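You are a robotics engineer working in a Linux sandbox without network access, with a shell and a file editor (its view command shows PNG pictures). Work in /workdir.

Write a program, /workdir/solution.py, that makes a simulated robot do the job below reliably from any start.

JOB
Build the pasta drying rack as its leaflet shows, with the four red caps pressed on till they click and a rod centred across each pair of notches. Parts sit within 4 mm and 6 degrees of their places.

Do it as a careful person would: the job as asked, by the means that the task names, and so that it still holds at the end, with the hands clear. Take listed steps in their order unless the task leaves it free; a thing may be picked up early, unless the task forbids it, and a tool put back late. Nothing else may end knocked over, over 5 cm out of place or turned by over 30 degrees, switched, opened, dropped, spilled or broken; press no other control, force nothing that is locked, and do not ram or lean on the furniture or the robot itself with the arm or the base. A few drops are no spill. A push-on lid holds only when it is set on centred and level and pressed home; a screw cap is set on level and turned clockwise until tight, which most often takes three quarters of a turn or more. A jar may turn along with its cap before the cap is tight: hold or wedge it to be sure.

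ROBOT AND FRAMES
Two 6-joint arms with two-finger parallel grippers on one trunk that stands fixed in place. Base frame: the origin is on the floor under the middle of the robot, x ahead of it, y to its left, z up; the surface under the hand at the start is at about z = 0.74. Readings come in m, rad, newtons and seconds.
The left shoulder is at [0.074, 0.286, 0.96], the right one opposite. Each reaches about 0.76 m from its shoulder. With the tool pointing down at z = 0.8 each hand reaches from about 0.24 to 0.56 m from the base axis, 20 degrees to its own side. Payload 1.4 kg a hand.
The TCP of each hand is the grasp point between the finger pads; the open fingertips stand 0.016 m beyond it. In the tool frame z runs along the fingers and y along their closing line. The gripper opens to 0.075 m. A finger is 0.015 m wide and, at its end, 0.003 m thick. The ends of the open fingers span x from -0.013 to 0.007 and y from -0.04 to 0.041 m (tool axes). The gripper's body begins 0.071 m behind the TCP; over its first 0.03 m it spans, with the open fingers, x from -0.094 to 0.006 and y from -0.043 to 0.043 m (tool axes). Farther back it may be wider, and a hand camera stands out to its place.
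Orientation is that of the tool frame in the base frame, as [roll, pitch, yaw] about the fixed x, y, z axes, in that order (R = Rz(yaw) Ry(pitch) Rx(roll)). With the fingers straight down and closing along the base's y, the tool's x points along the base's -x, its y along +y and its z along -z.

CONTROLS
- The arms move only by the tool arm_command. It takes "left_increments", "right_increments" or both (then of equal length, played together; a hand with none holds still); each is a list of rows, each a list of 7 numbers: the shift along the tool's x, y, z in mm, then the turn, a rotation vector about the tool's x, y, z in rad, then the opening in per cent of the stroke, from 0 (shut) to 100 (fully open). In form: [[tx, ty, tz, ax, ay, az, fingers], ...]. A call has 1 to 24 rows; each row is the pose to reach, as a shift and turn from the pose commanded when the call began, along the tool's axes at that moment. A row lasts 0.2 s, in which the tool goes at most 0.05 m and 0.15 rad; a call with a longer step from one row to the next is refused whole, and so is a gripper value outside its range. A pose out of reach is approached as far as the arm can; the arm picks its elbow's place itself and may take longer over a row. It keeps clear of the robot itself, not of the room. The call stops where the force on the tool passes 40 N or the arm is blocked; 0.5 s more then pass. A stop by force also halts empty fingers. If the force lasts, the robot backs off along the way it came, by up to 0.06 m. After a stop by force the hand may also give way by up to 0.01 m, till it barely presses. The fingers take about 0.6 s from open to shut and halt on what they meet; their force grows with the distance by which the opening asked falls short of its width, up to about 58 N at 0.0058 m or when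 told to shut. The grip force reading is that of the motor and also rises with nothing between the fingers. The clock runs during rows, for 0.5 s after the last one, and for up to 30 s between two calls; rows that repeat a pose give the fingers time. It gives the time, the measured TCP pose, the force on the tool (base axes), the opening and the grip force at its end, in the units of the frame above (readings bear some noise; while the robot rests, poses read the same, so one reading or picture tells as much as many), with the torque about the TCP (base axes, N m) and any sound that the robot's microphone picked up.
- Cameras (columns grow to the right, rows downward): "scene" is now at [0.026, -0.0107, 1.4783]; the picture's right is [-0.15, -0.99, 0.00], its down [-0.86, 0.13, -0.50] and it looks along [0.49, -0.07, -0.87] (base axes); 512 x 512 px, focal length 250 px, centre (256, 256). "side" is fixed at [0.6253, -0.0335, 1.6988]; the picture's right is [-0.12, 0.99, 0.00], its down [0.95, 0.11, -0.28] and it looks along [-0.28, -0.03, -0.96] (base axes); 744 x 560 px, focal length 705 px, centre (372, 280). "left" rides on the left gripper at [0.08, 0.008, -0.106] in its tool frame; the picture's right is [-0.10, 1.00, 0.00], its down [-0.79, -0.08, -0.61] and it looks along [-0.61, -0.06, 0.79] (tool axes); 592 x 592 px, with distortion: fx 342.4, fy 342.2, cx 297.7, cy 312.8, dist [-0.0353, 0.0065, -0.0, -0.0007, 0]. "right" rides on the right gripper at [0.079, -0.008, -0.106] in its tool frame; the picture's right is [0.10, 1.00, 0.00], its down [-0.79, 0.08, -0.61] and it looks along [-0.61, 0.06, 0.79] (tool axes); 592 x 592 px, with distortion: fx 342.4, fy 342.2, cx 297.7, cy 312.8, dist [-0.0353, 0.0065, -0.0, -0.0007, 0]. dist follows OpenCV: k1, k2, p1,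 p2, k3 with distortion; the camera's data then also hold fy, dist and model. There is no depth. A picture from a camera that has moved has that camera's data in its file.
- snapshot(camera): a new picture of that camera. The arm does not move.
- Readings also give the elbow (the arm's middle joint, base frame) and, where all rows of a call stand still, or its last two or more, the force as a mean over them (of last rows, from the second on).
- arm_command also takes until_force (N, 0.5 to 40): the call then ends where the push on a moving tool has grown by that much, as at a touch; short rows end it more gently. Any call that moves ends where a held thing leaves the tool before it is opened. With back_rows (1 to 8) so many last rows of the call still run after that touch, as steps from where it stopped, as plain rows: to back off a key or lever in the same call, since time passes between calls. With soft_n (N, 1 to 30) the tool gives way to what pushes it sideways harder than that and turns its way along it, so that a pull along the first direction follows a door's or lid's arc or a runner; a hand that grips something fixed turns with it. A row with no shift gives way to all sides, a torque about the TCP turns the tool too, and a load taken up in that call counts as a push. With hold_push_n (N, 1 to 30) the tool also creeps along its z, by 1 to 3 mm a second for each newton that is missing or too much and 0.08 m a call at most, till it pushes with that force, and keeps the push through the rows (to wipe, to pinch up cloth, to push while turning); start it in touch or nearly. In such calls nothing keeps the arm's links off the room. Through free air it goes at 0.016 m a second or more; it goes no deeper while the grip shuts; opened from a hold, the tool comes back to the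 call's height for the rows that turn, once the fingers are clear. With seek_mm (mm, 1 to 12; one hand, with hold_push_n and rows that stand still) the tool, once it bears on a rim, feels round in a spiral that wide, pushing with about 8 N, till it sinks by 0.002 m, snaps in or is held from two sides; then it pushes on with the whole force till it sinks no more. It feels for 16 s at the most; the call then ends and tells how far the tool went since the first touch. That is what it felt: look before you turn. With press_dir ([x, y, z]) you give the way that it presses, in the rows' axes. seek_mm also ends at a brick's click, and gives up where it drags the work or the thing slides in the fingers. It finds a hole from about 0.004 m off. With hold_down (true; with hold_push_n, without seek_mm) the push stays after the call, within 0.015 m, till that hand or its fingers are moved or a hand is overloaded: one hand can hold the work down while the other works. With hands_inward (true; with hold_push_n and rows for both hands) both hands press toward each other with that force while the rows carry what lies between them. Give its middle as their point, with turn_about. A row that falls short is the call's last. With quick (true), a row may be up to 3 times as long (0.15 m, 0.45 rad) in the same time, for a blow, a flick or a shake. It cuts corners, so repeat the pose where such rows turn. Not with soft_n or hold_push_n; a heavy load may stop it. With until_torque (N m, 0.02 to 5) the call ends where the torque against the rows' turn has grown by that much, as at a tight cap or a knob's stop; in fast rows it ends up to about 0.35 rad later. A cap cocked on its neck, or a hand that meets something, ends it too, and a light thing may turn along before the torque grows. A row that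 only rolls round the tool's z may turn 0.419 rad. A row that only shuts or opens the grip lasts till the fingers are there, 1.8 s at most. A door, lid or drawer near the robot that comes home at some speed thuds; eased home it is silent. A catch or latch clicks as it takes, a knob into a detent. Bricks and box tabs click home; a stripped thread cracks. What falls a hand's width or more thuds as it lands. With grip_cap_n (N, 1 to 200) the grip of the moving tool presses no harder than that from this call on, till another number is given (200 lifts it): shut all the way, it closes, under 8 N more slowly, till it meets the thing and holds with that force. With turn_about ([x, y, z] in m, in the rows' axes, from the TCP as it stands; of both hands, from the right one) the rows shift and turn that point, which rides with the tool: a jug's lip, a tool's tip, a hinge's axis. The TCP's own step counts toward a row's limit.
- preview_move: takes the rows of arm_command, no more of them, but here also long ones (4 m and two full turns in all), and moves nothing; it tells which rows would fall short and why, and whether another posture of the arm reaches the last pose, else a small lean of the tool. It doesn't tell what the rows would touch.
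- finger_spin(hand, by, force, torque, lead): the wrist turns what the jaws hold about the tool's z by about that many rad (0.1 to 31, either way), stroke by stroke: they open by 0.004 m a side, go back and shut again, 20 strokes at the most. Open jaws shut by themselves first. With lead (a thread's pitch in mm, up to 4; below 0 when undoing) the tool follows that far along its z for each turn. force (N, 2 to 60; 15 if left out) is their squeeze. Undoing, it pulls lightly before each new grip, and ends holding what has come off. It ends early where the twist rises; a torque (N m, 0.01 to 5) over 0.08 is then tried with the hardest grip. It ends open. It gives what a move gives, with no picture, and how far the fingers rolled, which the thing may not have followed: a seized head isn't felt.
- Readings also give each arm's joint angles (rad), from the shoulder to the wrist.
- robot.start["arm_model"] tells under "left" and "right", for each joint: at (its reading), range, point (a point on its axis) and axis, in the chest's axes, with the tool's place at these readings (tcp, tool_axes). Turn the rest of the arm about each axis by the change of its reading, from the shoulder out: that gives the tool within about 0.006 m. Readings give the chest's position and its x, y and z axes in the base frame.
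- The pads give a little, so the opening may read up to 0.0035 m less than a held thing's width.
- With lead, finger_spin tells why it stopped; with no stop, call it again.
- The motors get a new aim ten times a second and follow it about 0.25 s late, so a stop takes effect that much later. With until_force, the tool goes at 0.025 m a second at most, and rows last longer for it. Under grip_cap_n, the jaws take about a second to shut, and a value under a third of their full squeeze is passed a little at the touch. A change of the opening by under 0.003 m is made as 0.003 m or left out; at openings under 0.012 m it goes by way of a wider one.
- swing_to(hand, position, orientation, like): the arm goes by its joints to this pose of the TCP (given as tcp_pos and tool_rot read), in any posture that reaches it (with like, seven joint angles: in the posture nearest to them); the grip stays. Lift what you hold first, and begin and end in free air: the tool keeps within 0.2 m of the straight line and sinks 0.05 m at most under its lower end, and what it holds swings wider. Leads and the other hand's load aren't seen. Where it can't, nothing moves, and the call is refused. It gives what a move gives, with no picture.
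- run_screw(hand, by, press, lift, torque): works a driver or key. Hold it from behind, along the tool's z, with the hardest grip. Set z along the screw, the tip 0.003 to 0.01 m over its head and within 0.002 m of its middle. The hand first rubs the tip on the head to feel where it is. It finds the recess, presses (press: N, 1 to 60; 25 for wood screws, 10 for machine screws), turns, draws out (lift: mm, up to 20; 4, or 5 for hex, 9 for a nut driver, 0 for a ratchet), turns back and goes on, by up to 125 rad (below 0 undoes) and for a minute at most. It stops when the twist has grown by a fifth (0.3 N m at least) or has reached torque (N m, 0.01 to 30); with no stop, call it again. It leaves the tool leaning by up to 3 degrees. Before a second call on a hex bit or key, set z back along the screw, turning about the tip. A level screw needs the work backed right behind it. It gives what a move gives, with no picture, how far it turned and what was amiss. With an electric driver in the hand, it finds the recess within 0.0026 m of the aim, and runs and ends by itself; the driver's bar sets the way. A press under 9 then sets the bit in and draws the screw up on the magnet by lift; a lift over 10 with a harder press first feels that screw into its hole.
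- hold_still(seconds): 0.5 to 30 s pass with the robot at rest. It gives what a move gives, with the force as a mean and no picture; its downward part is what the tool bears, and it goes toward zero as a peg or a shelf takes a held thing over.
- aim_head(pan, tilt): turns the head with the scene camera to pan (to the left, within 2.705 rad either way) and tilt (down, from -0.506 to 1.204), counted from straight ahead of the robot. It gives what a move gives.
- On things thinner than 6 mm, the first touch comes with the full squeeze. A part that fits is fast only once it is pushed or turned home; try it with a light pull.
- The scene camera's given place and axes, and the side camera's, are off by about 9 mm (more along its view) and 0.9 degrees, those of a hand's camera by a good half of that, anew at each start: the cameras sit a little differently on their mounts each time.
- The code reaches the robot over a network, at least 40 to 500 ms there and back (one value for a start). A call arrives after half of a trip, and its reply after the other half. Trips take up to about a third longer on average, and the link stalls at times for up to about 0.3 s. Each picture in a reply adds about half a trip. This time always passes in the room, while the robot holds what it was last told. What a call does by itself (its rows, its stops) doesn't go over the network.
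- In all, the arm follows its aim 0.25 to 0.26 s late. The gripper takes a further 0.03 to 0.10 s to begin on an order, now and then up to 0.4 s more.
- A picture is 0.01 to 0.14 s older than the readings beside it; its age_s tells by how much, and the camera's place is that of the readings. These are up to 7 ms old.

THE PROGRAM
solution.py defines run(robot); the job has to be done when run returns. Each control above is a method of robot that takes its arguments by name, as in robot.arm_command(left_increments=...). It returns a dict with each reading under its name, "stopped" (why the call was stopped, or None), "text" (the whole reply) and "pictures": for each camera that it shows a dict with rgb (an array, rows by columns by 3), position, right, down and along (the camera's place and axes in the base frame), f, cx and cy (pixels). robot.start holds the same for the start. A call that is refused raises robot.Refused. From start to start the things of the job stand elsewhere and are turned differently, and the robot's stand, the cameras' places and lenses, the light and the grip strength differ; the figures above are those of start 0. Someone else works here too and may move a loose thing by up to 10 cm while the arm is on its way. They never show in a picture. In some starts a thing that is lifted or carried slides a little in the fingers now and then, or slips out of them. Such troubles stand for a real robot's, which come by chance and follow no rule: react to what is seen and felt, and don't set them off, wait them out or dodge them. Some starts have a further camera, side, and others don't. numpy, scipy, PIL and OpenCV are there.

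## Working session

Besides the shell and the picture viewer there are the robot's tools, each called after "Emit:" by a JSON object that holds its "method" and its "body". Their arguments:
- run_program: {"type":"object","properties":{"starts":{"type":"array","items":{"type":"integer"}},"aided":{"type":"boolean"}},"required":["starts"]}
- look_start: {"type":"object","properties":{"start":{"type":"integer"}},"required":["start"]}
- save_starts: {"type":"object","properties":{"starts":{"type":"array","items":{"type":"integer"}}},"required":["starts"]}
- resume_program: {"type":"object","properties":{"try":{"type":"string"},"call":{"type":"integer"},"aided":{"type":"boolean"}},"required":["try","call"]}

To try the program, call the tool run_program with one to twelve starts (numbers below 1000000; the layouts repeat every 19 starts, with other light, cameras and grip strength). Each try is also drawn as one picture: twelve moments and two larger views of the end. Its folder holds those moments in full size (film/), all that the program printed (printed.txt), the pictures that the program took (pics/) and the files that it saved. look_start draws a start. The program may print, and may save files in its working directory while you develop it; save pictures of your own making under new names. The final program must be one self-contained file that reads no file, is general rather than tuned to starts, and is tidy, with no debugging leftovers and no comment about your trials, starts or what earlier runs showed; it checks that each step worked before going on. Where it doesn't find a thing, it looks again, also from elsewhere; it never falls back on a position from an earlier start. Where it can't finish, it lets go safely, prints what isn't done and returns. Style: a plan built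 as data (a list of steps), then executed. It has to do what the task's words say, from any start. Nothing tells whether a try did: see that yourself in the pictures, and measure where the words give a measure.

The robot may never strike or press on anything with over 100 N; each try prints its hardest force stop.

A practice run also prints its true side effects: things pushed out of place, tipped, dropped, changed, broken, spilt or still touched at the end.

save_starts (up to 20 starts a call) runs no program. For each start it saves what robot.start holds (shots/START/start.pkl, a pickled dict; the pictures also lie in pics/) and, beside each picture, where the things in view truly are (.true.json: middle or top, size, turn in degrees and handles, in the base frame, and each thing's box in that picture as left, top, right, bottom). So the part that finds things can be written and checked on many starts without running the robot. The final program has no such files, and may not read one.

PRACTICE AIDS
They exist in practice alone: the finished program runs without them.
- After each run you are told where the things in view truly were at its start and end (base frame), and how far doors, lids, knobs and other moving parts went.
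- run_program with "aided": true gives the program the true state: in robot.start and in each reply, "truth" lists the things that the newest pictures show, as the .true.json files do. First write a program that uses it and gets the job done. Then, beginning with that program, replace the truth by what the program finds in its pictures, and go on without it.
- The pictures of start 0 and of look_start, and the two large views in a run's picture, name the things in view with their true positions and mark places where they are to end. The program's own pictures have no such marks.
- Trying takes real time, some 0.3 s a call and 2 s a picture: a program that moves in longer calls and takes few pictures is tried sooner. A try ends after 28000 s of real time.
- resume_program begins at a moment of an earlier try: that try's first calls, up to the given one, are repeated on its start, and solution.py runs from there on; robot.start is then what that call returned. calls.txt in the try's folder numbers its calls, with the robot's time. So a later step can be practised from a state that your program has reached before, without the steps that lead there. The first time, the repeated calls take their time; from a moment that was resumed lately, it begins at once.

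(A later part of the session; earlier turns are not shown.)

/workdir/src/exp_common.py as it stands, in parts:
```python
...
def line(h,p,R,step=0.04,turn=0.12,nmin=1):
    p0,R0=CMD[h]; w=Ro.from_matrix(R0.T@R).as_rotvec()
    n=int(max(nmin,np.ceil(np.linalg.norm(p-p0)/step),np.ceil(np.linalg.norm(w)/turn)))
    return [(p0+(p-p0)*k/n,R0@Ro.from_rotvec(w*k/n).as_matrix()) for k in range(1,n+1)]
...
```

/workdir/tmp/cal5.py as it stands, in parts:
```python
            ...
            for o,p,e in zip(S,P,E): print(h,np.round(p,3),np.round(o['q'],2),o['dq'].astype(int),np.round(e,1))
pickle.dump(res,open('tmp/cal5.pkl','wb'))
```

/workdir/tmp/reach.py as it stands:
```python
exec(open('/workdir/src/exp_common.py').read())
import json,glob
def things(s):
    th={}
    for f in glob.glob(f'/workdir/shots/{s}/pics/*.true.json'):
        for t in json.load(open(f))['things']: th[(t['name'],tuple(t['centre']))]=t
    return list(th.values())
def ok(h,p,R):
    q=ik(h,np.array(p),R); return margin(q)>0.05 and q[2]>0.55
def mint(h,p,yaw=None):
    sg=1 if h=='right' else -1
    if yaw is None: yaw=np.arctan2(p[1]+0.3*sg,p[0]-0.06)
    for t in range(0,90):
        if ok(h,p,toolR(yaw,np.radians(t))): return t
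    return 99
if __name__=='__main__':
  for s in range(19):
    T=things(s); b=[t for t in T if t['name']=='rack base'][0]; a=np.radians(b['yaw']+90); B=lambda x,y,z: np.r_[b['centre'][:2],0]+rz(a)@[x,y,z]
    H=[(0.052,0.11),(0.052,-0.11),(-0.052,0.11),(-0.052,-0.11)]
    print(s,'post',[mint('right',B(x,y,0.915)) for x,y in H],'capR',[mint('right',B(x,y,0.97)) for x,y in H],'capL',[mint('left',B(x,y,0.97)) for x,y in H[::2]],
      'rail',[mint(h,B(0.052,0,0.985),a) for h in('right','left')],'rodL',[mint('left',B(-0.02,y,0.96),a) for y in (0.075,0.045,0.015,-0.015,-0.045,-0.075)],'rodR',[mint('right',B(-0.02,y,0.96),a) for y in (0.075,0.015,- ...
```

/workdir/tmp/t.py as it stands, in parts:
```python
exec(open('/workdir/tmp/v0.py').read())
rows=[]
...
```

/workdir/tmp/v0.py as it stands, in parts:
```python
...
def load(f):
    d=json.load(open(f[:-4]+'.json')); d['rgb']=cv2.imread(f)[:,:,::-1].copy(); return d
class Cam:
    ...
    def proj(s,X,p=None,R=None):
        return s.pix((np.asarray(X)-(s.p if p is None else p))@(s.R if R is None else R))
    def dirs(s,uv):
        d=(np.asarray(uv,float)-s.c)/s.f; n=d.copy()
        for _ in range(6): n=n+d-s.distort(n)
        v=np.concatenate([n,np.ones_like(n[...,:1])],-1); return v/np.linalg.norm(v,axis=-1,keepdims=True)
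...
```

View /workdir/tmp/m.png

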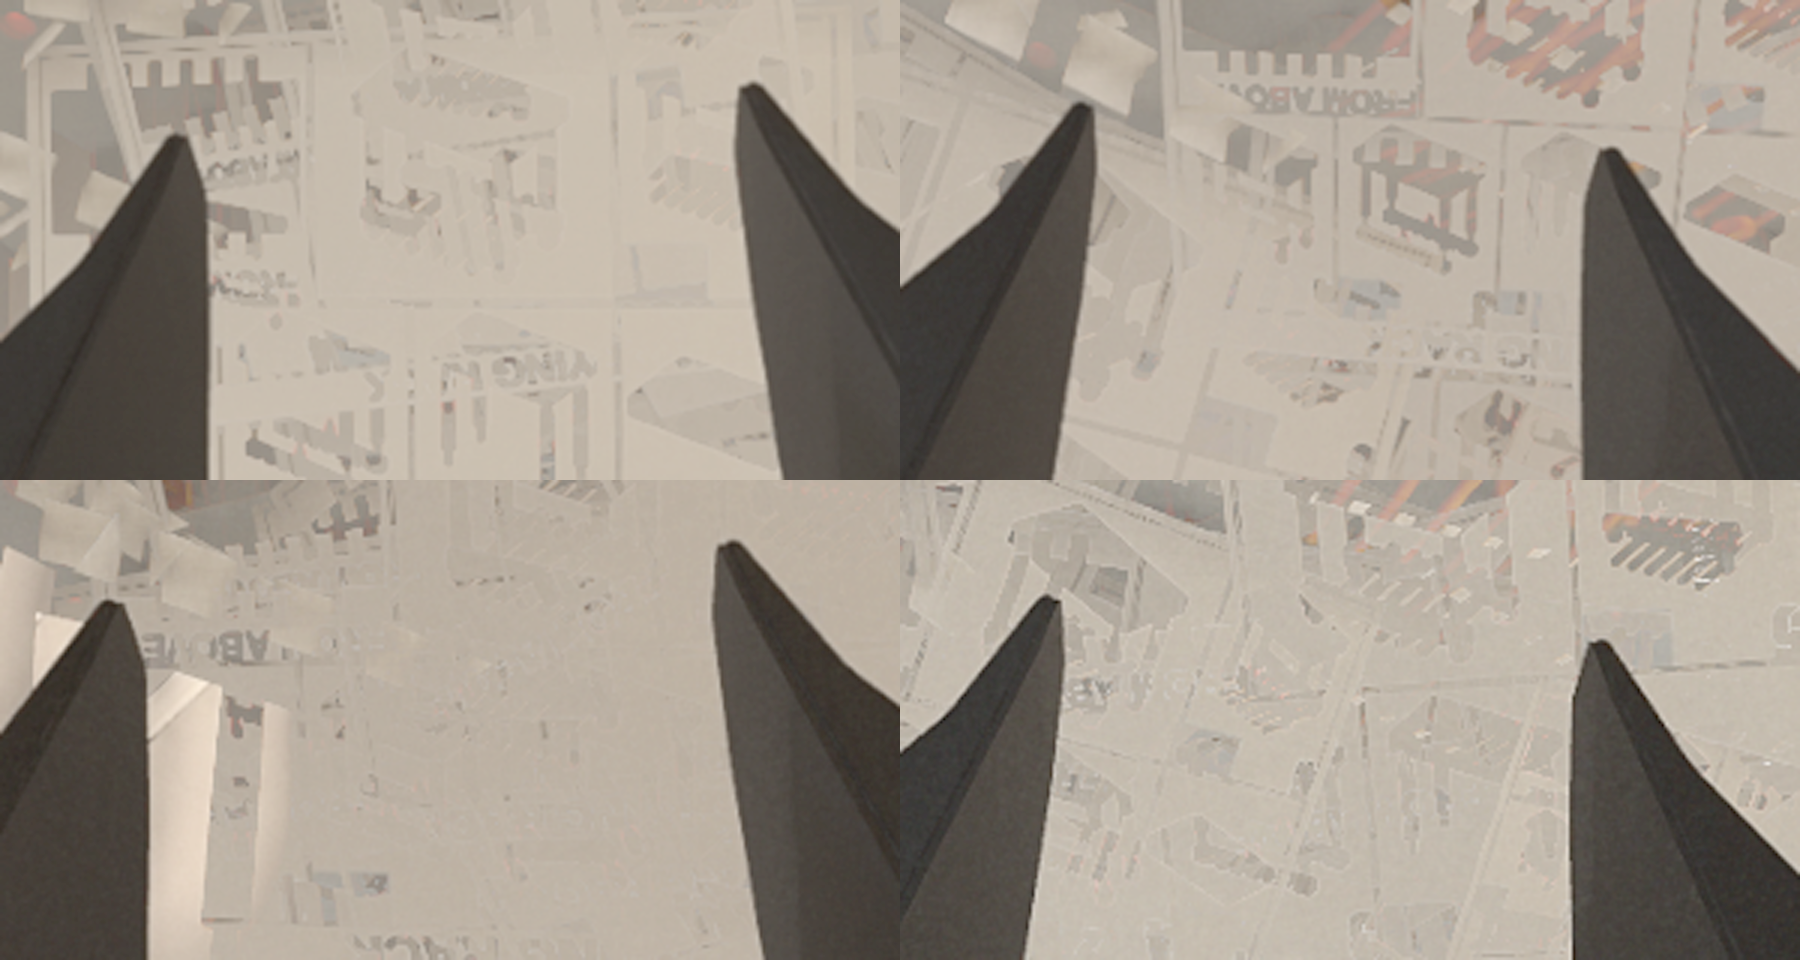

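```bash
cd /workdir
cat > tmp/rect.py <<'E'
exec(open('/workdir/tmp/v0.py').read())
res=pickle.load(open('tmp/cal5.pkl','rb'))
def rect(o,O,U,V,ur,vr,s):
    u=np.arange(ur[0],ur[1],1/s)/1000; v=np.arange(vr[1],vr[0],-1/s)/1000
    X=O+u[None,:,None]*U+v[:,None,None]*V; uv=o['cam'].proj(X,o['cp'],o['cR']).astype(np.float32)
    im=cv2.remap(cv2.imread(o['f']),uv[...,0],uv[...,1],cv2.INTER_CUBIC); im=(255*(im/255)**0.55).astype('uint8')
    for k in range(int(np.ceil(ur[0]/5)*5),int(ur[1]),5):
        x=int((k-ur[0])*s); cv2.line(im,(x,0),(x,12 if k%10 else 22),(0,255,255),1)
        if k%10==0: cv2.putText(im,str(k),(x+2,32),0,0.4,(0,255,255))
    for k in range(int(np.ceil(vr[0]/2)*2),int(vr[1]),2):
        y=int((vr[1]-k)*s); cv2.line(im,(0,y),(8 if k%10 else 22,y),(0,255,255),1)
        if k%10==0: cv2.putText(im,str(k),(24,y+4),0,0.4,(0,255,255))
    return im
c=[]
for run,(obs,v,st) in res.items():
    for o in obs:
        for a in(4,6):
            if a in o['m'] and a+1 in o['m']:
                D=o['cam'].dirs(o['uv'][[list(o['m']).index(k) for k in(a,a+1)]])@o['cR'].T
                P=o['cp']+D*((0.762-o['cp'][2])/D[:,2])[:,None]; m=P.mean(0); U=(P[0]-P[1])/np.linalg.norm(P[0]-P[1]); N=np.cross([0,0,1],U)
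                if N@(o['cp']-m)<0: N=-N
                d=o['cp']-m; c.append((d@N/np.linalg.norm(d)**2,d[2]/np.linalg.norm(d)**2,o,m,U,N))
c.sort(key=lambda t:-t[0]); out=[]
for t in c[:3]: print(t[0],t[2]['f']); out.append(rect(t[2],t[3]+t[5]*0.01-[0,0,0.022],t[4],np.array([0,0,1.]),(-65,130),(-4,30),9))
c.sort(key=lambda t:-t[1])
for t in c[:2]: print(t[1],t[2]['f']); out.append(rect(t[2],t[3],t[4],-t[5],(-65,130),(-14,14),9))
cv2.imwrite('tmp/m.png',np.vstack(out))
E
python3 tmp/rect.py
```

```text
2.585316871485129 runs/004_start0/pics/055_left.png
2.210599659865561 runs/004_start8/pics/130_right.png
2.1908779223407686 runs/004_start0/pics/059_left.png
3.999220719206053 runs/004_start8/pics/112_right.png
3.9695493798221033 runs/004_start0/pics/055_left.png
```

View /workdir/tmp/m.png

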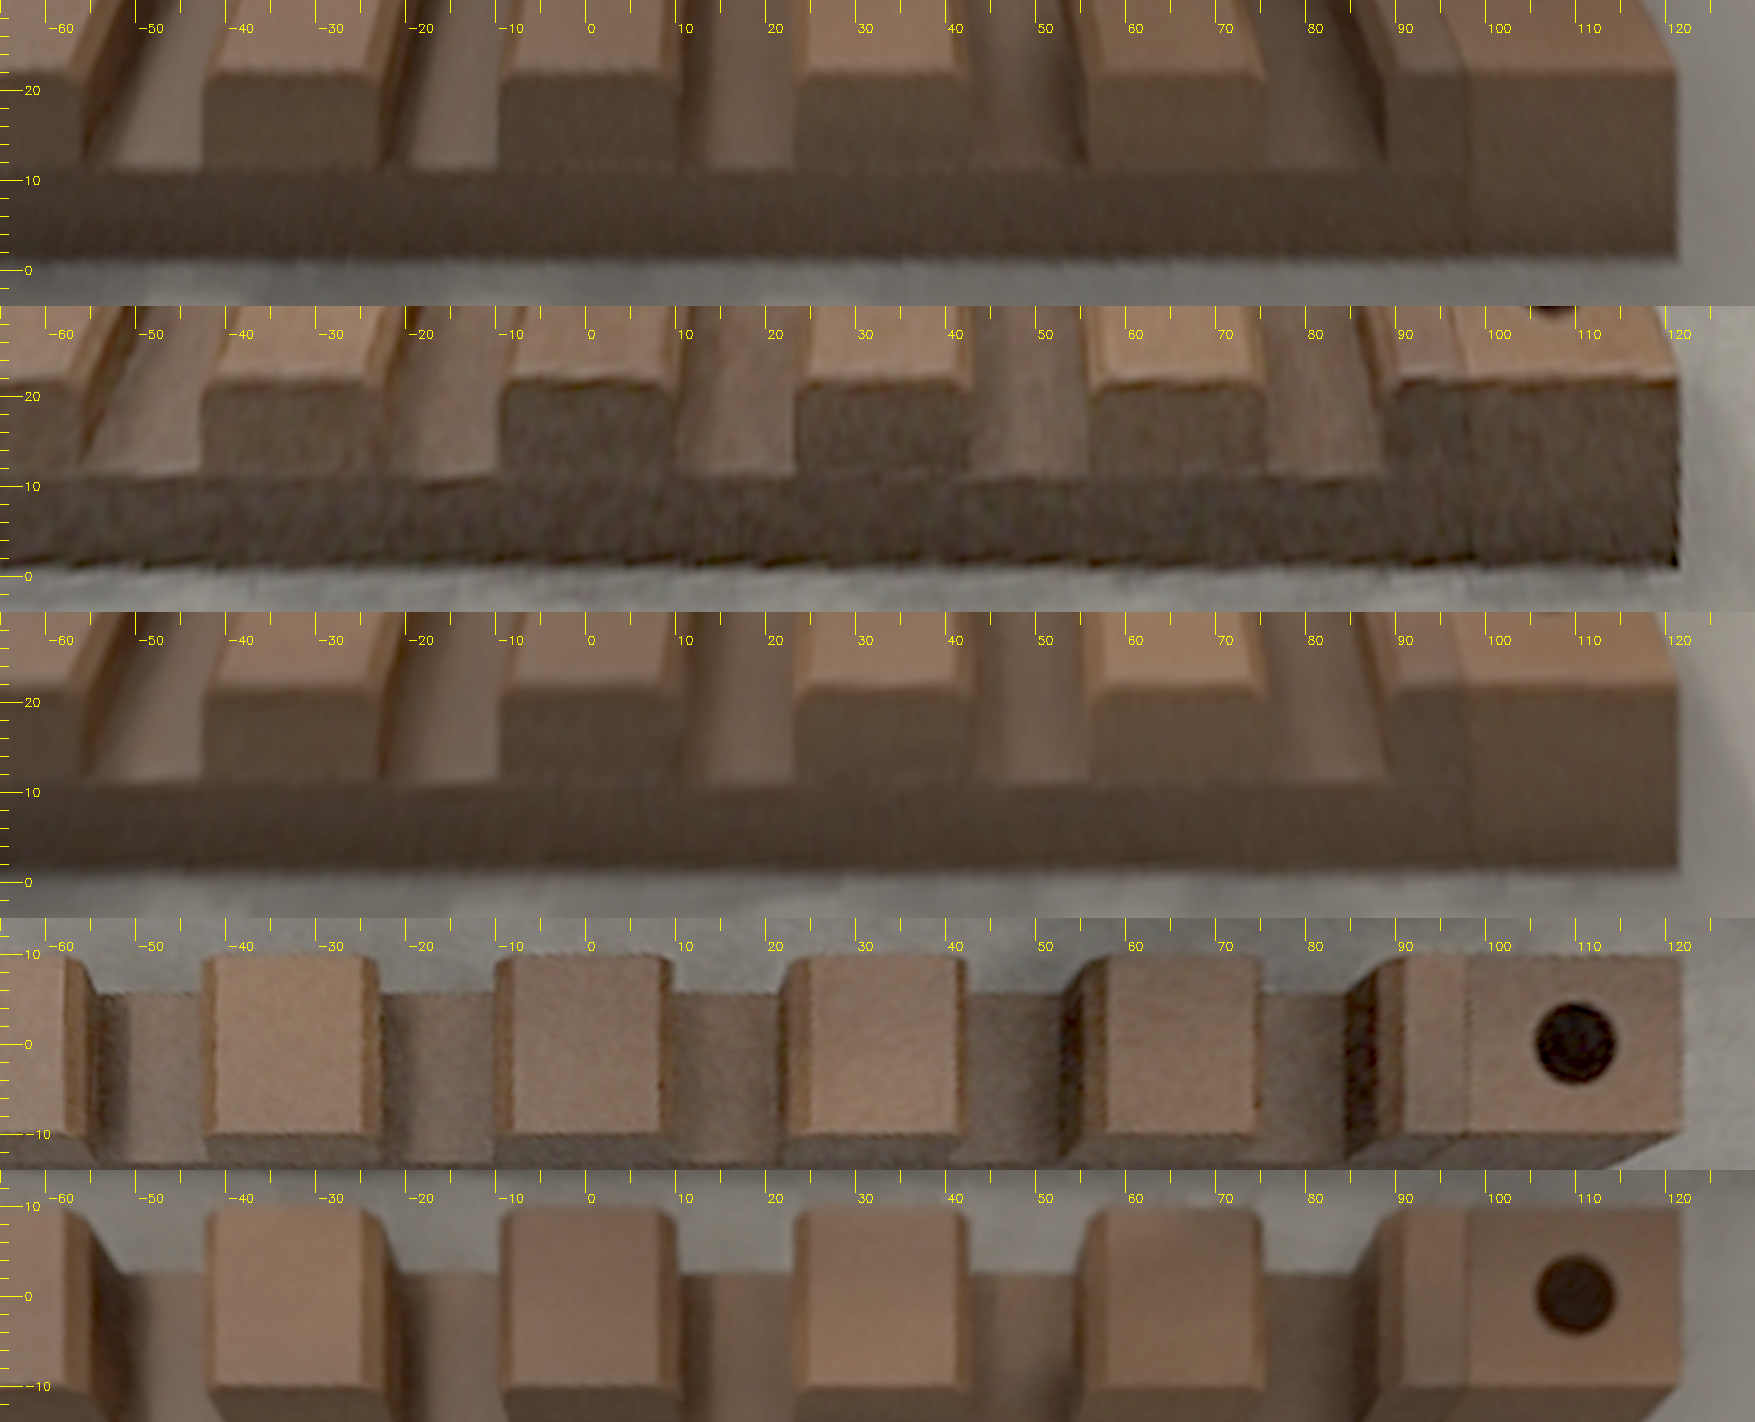

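```bash
cd /workdir; ls; ls src tmp runs; cat src/exp_common.py
```

```text
pics
runs
shots
solution.py
src
start0
tmp
runs:
002_start9
003_start9
004_start0
004_start19
004_start3
004_start8
005_start3

src:
exp_common.py

tmp:
cal1.pkl
cal1.py
cal2.pkl
cal2.py
cal3.py
cal4.py
cal5.pkl
cal5.py
crop.py
e1.py
e2.py
e3.py
fr.py
kin.py
lay.py
leaf.png
m.png
mont.py
reach.py
rect.py
scene0.png
side0.png
sides0.png
sides1.png
sides2.png
t.py
v0.py
import numpy as np, pickle, time
from scipy.spatial.transform import Rotation as Ro
np.set_printoptions(precision=4,suppress=True,linewidth=200)
LOG=[]
def rec(name,args,r):
    d={k:v for k,v in r.items() if k!='pictures'}
    d['pics']={c:{k:v for k,v in p.items() if k!='rgb'} for c,p in r.get('pictures',{}).items()}
    LOG.append((name,args,d))
def call(robot,name,**a):
    t=time.time()
    r=getattr(robot,name)(**a)
    rec(name,a,r); LOG[-1][2]['wall']=time.time()-t
    return r
def dump():
    pickle.dump(LOG,open('log.pkl','wb'))
def toolR(yaw,tilt,roll=0):
    c,s=np.cos(tilt),np.sin(tilt)
    R=np.array([[-c,0,s],[0,1,0],[-s,0,-c]])
    return Ro.from_euler('z',yaw).as_matrix()@R@Ro.from_euler('z',roll).as_matrix()
def rpy(R): return Ro.from_matrix(R).as_euler('xyz').tolist()
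def pose(r,h): return np.array(r[h+'_tcp_pos']),Ro.from_euler('xyz',r[h+'_tool_rot']).as_matrix()
LIM=np.array([[-2.58,3.0],[-1.535,2.059],[0.035,3.054],[-1.535,1.535],[0.035,3.106],[-2.059,2.059]])
def rx(a): c,s=np.cos(a),np.sin(a); return np.array([[1,0,0],[0,c,-s],[0,s,c]])
def ry(a): c,s=np.cos(a),np.sin(a); return np.array([[c,0,s],[0,1,0],[-s,0,c]])
def rz(a): c,s=np.cos(a),np.sin(a); return np.array([[c,-s,0],[s,c,0],[0,0,1]])
FLIP=np.diag([-1.,1,-1])
def fk(h,q):
    sg=1 if h=='right' else -1
    R=rz(sg*q[0]); p=np.array([0.06,-0.3*sg,0.96])+R@[0.02,0,0]
    R=R@ry(q[1]); p=p+R@[0,0,0.264]
    R=R@ry(q[2]-np.pi/2); p=p+R@[0.245,0,0.06]
    R=R@ry(q[3]-np.pi/2); p=p+R@[0,0,-0.074]
    R=R@rx(-sg*(q[4]-np.pi/2))@rz(-sg*q[5])@FLIP
    return p+R@[0.044,0,0.1663],R
def ik(h,p,R):
    sg=1 if h=='right' else -1
    W=p-R@[0.044,0,0.1663]-[0.06,-0.3*sg,0.96]
    az=np.arctan2(W[1],W[0]); M=rz(-az)@R@FLIP
    pitch,side,roll=Ro.from_matrix(M).as_euler('YXZ')
    r=np.hypot(W[0],W[1])-0.02+0.074*np.sin(pitch); z=W[2]+0.074*np.cos(pitch)
    L1,L2=0.264,np.hypot(0.245,0.06); D=np.hypot(r,z)
    if D>L1+L2-1e-4: return None
    bend=np.arccos((D*D-L1*L1-L2*L2)/(2*L1*L2))
    q1=np.arctan2(r,z)-np.arctan2(L2*np.sin(bend),L1+L2*np.cos(bend))
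    q2=bend+np.arctan2(0.06,0.245)
    return np.array([sg*az,q1,q2,pitch-q1-q2+np.pi,np.pi/2-sg*side,-sg*roll])
def margin(q):
    return -1 if q is None else min((q-LIM[:,0]).min(),(LIM[:,1]-q).min())
def joints(r,h): return np.array(r[h+'_joint angles'])[[0,1,3,4,5,6]]
from scipy.spatial.transform import Slerp
CMD={}
def swing(robot,h,p,R):
    r=call(robot,'swing_to',hand=h,position=list(p),orientation=rpy(R)); CMD[h]=(np.array(p,float),R); return r
def rows_to(h,path,op):
    p0,R0=CMD[h]
    return [[*(R0.T@(p-p0)*1000),*Ro.from_matrix(R0.T@R).as_rotvec(),op] for p,R in path]
def line(h,p,R,step=0.04,turn=0.12,nmin=1):
    p0,R0=CMD[h]; w=Ro.from_matrix(R0.T@R).as_rotvec()
    n=int(max(nmin,np.ceil(np.linalg.norm(p-p0)/step),np.ceil(np.linalg.norm(w)/turn)))
    return [(p0+(p-p0)*k/n,R0@Ro.from_rotvec(w*k/n).as_matrix()) for k in range(1,n+1)]
def move(robot,h,p,R,op=100,step=0.04,nmin=1,**kw):
    path=line(h,np.array(p,float),R,step,nmin=nmin)
    while path:
        part,path=path[:24],path[24:]
        r=call(robot,'arm_command',**{h+'_increments':rows_to(h,part,op)},**kw)
        CMD[h]=part[-1]
        if r['stopped']: print('STOP',r['stopped']); break
    return r
CAMP={'left':np.array([0.08,0.008,-0.106]),'right':np.array([0.079,-0.008,-0.106])}
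```

```bash
cd /workdir; cat tmp/v0.py; cat tmp/cal5.py; cat tmp/mont.py tmp/crop.py tmp/rect.py
```

```text
exec(open('/workdir/src/exp_common.py').read())
import cv2,json,glob,os
from scipy import ndimage as ndi
from scipy.optimize import least_squares
def load(f):
    d=json.load(open(f[:-4]+'.json')); d['rgb']=cv2.imread(f)[:,:,::-1].copy(); return d
class Cam:
    def __init__(s,d):
        s.rgb=d['rgb']; s.p=np.array(d['position'],float)
        U,_,V=np.linalg.svd(np.array([d['right'],d['down'],d['along']],float).T); s.R=U@V
        s.f=np.array([d['f'],d.get('fy',d['f'])]); s.c=np.array([d['cx'],d['cy']])-0.5; s.k=np.array(d.get('dist',np.zeros(5)),float)
    def distort(s,n):
        x,y=n[...,0],n[...,1]; r=x*x+y*y; k1,k2,p1,p2,k3=s.k; g=1+r*(k1+r*(k2+r*k3))
        return np.stack([x*g+2*p1*x*y+p2*(r+2*x*x),y*g+p1*(r+2*y*y)+2*p2*x*y],-1)
    def pix(s,Xc): return s.distort(Xc[...,:2]/np.maximum(Xc[...,2:],1e-3))*s.f+s.c
    def proj(s,X,p=None,R=None):
        return s.pix((np.asarray(X)-(s.p if p is None else p))@(s.R if R is None else R))
    def dirs(s,uv):
        d=(np.asarray(uv,float)-s.c)/s.f; n=d.copy()
        for _ in range(6): n=n+d-s.distort(n)
        v=np.concatenate([n,np.ones_like(n[...,:1])],-1); return v/np.linalg.norm(v,axis=-1,keepdims=True)
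def holes(rgb):
    a=cv2.GaussianBlur(rgb.astype(np.float32),(0,0),0.7); L=a[...,0]
    bg=cv2.morphologyEx(L,cv2.MORPH_CLOSE,cv2.getStructuringElement(cv2.MORPH_ELLIPSE,(31,31)))
    lab,n=ndi.label(ndi.binary_fill_holes(L/(bg+3)<0.5) if 0 else L/(bg+3)<0.5); out=[]
    for i,sl in enumerate(ndi.find_objects(lab),1):
        m=ndi.binary_fill_holes(lab[sl]==i); A=m.sum()
        if not 8<A<900: continue
        yy,xx=np.nonzero(m); P=np.c_[xx+sl[1].start,yy+sl[0].start].astype(float); c=P.mean(0); C=np.cov(P.T)+np.eye(2)/12
        w,V=np.linalg.eigh(C); ax=2*np.sqrt(w)
        if A/(np.pi*ax[0]*ax[1])<0.88 or ax[1]>3.5*ax[0]: continue
        t=np.linspace(0,2*np.pi,32,endpoint=False); U=np.c_[np.cos(t),np.sin(t)]
        ring=c+(U*(ax*1.15+2))@V.T
        col=np.stack([ndi.map_coordinates(a[...,k],ring[:,::-1].T,order=1,mode='nearest') for k in range(3)],1)
        if np.mean((col[:,0]>1.25*col[:,1])&(col[:,0]<2.2*col[:,1]))<0.8: continue
        rim=c+(U*ax)@V.T; N=(U/ax)@V.T; N/=np.linalg.norm(N,axis=1)[:,None]
        s=np.arange(-2.5,2.51,0.25); pr=ndi.map_coordinates(L,(rim[:,None]+N[:,None]*s[None,:,None])[...,::-1].transpose(2,0,1),order=3,mode='nearest')
        g=np.maximum(np.gradient(pr,axis=1),0)**3; off=(g*s).sum(1)/(g.sum(1)+1e-9)
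        E=rim+N*off[:,None]; e=cv2.fitEllipse(E.astype(np.float32))
        out.append((np.array(e[0]),max(e[1]),min(e[1]),E))
    return out
def gn(fun,x,iters=10,eps=1e-6,robust=None,sp=None):
    x=np.array(x,float)
    for _ in range(iters):
        r=fun(x); J=np.stack([(fun(x+eps*e)-r)/eps for e in np.eye(len(x))],1)
        w=np.ones(len(r)) if robust is None else 1/np.sqrt(1+(r/robust)**2)
        H=(J*w[:,None]**2).T@J
        dx=-np.linalg.solve(H,J.T@(w*w*r)); x+=dx
        if abs(dx).max()<1e-6: break
    return x,fun(x),H
exec(open('/workdir/tmp/cal3.py').read().split("if __name__")[0])
for run,(obs,v,st) in res.items():
    T=st['truth']; T=T['things'] if isinstance(T,dict) else T
    O=[t for t in T if t['name'] in('rack base','notched rail')]
    x0=np.array([[*t['centre'][:2],np.radians(t['yaw'])] for t in O])
    def pts(x,hx=0.110,hy=0.052):
        return np.vstack([objpts(*x[0],0.768,[[a*hx,b*hy,0] for a in(-1,1) for b in(-1,1)])]+[objpts(*x[k],0.762,[[-hx,0,0],[hx,0,0]]) for k in(1,2)])
    def fun(v):
        x=v[:9].reshape(3,3); P=pts(x); r=[((x-x0)/[0.0003,0.0003,0.005]).ravel()]
        for k,o in enumerate(obs):
            e=v[9+6*k:15+6*k]; c=o['cam']
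            r.append(((c.proj(P[o['m']],c.p+e[:3],Ro.from_rotvec(e[3:]).as_matrix()@c.R)-o['uv'])/0.05).ravel())
        return np.concatenate(r)
    x,r,H=gn(fun,np.r_[x0.ravel(),np.zeros(6*len(obs))],iters=8)
    print(run,np.sqrt(np.mean(r**2))*0.05,r[:9])
    for k,o in enumerate(obs):
        e=x[9+6*k:15+6*k]; o['cp']=o['cam'].p+e[:3]; o['cR']=Ro.from_rotvec(e[3:]).as_matrix()@o['cam'].R; o['e']=e
        o['H']=H[9+6*k:15+6*k,9+6*k:15+6*k]
    for h in['left','right']:
        S=[o for o in obs if o['h']==h]
        Q=np.array([o['q'] for o in S]); P=np.array([fk(h,q)[0] for q in Q]); 
        E=np.array([np.r_[o['cp']-o['cR']@o['M'][1].T@o['M'][0]-p,o['e'][3:]] for o,p in zip(S,P)])*1000
        if run in('004_start19',):
            for o,p,e in zip(S,P,E): print(h,np.round(p,3),np.round(o['q'],2),o['dq'].astype(int),np.round(e,1))
pickle.dump(res,open('tmp/cal5.pkl','wb'))
import sys
from PIL import Image, ImageDraw
out=sys.argv[1]; cols=int(sys.argv[2]); sc=float(sys.argv[3]); fs=sys.argv[4:]
ims=[Image.open(f).convert('RGB') for f in fs]
w=int(max(i.width for i in ims)*sc);h=int(max(i.height for i in ims)*sc)
W=Image.new('RGB',(w*cols,h*((len(ims)+cols-1)//cols)))
for k,(i,f) in enumerate(zip(ims,fs)):
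    i=i.resize((int(i.width*sc),int(i.height*sc)),Image.LANCZOS)
    ImageDraw.Draw(i).text((3,3),f.split('/')[-1],fill=(255,255,0))
    W.paste(i,(w*(k%cols),h*(k//cols)))
W.save(out)
import sys,numpy as np
from PIL import Image, ImageDraw
# crop.py out cols size gamma  file:cx,cy,r ...
out=sys.argv[1]; cols=int(sys.argv[2]); S=int(sys.argv[3]); g=float(sys.argv[4]); fs=sys.argv[5:]
W=Image.new('RGB',(S*cols,S*((len(fs)+cols-1)//cols)))
for k,f in enumerate(fs):
    n,b=f.split(':'); cx,cy,r=map(int,b.split(','))
    a=np.asarray(Image.open(n).convert('RGB').crop((cx-r,cy-r,cx+r,cy+r)))/255.
    i=Image.fromarray((a**g*255).astype('uint8')).resize((S,S),Image.BICUBIC)
    ImageDraw.Draw(i).text((3,3),f.split('/')[-1],fill=(255,255,0))
    W.paste(i,(S*(k%cols),S*(k//cols)))
W.save(out)
exec(open('/workdir/tmp/v0.py').read())
res=pickle.load(open('tmp/cal5.pkl','rb'))
def rect(o,O,U,V,ur,vr,s):
    u=np.arange(ur[0],ur[1],1/s)/1000; v=np.arange(vr[1],vr[0],-1/s)/1000
    X=O+u[None,:,None]*U+v[:,None,None]*V; uv=o['cam'].proj(X,o['cp'],o['cR']).astype(np.float32)
    im=cv2.remap(cv2.imread(o['f']),uv[...,0],uv[...,1],cv2.INTER_CUBIC); im=(255*(im/255)**0.55).astype('uint8')
    for k in range(int(np.ceil(ur[0]/5)*5),int(ur[1]),5):
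        x=int((k-ur[0])*s); cv2.line(im,(x,0),(x,12 if k%10 else 22),(0,255,255),1)
        if k%10==0: cv2.putText(im,str(k),(x+2,32),0,0.4,(0,255,255))
    for k in range(int(np.ceil(vr[0]/2)*2),int(vr[1]),2):
        y=int((vr[1]-k)*s); cv2.line(im,(0,y),(8 if k%10 else 22,y),(0,255,255),1)
        if k%10==0: cv2.putText(im,str(k),(24,y+4),0,0.4,(0,255,255))
    return im
c=[]
for run,(obs,v,st) in res.items():
    for o in obs:
        for a in(4,6):
            if a in o['m'] and a+1 in o['m']:
                D=o['cam'].dirs(o['uv'][[list(o['m']).index(k) for k in(a,a+1)]])@o['cR'].T
                P=o['cp']+D*((0.762-o['cp'][2])/D[:,2])[:,None]; m=P.mean(0); U=(P[0]-P[1])/np.linalg.norm(P[0]-P[1]); N=np.cross([0,0,1],U)
                if N@(o['cp']-m)<0: N=-N
                d=o['cp']-m; c.append((d@N/np.linalg.norm(d)**2,d[2]/np.linalg.norm(d)**2,o,m,U,N))
c.sort(key=lambda t:-t[0]); out=[]
for t in c[:3]: print(t[0],t[2]['f']); out.append(rect(t[2],t[3]+t[5]*0.01-[0,0,0.022],t[4],np.array([0,0,1.]),(-65,130),(-4,30),9))
c.sort(key=lambda t:-t[1])
for t in c[:2]: print(t[1],t[2]['f']); out.append(rect(t[2],t[3],t[4],-t[5],(-65,130),(-14,14),9))
cv2.imwrite('tmp/m.png',np.vstack(out))
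```

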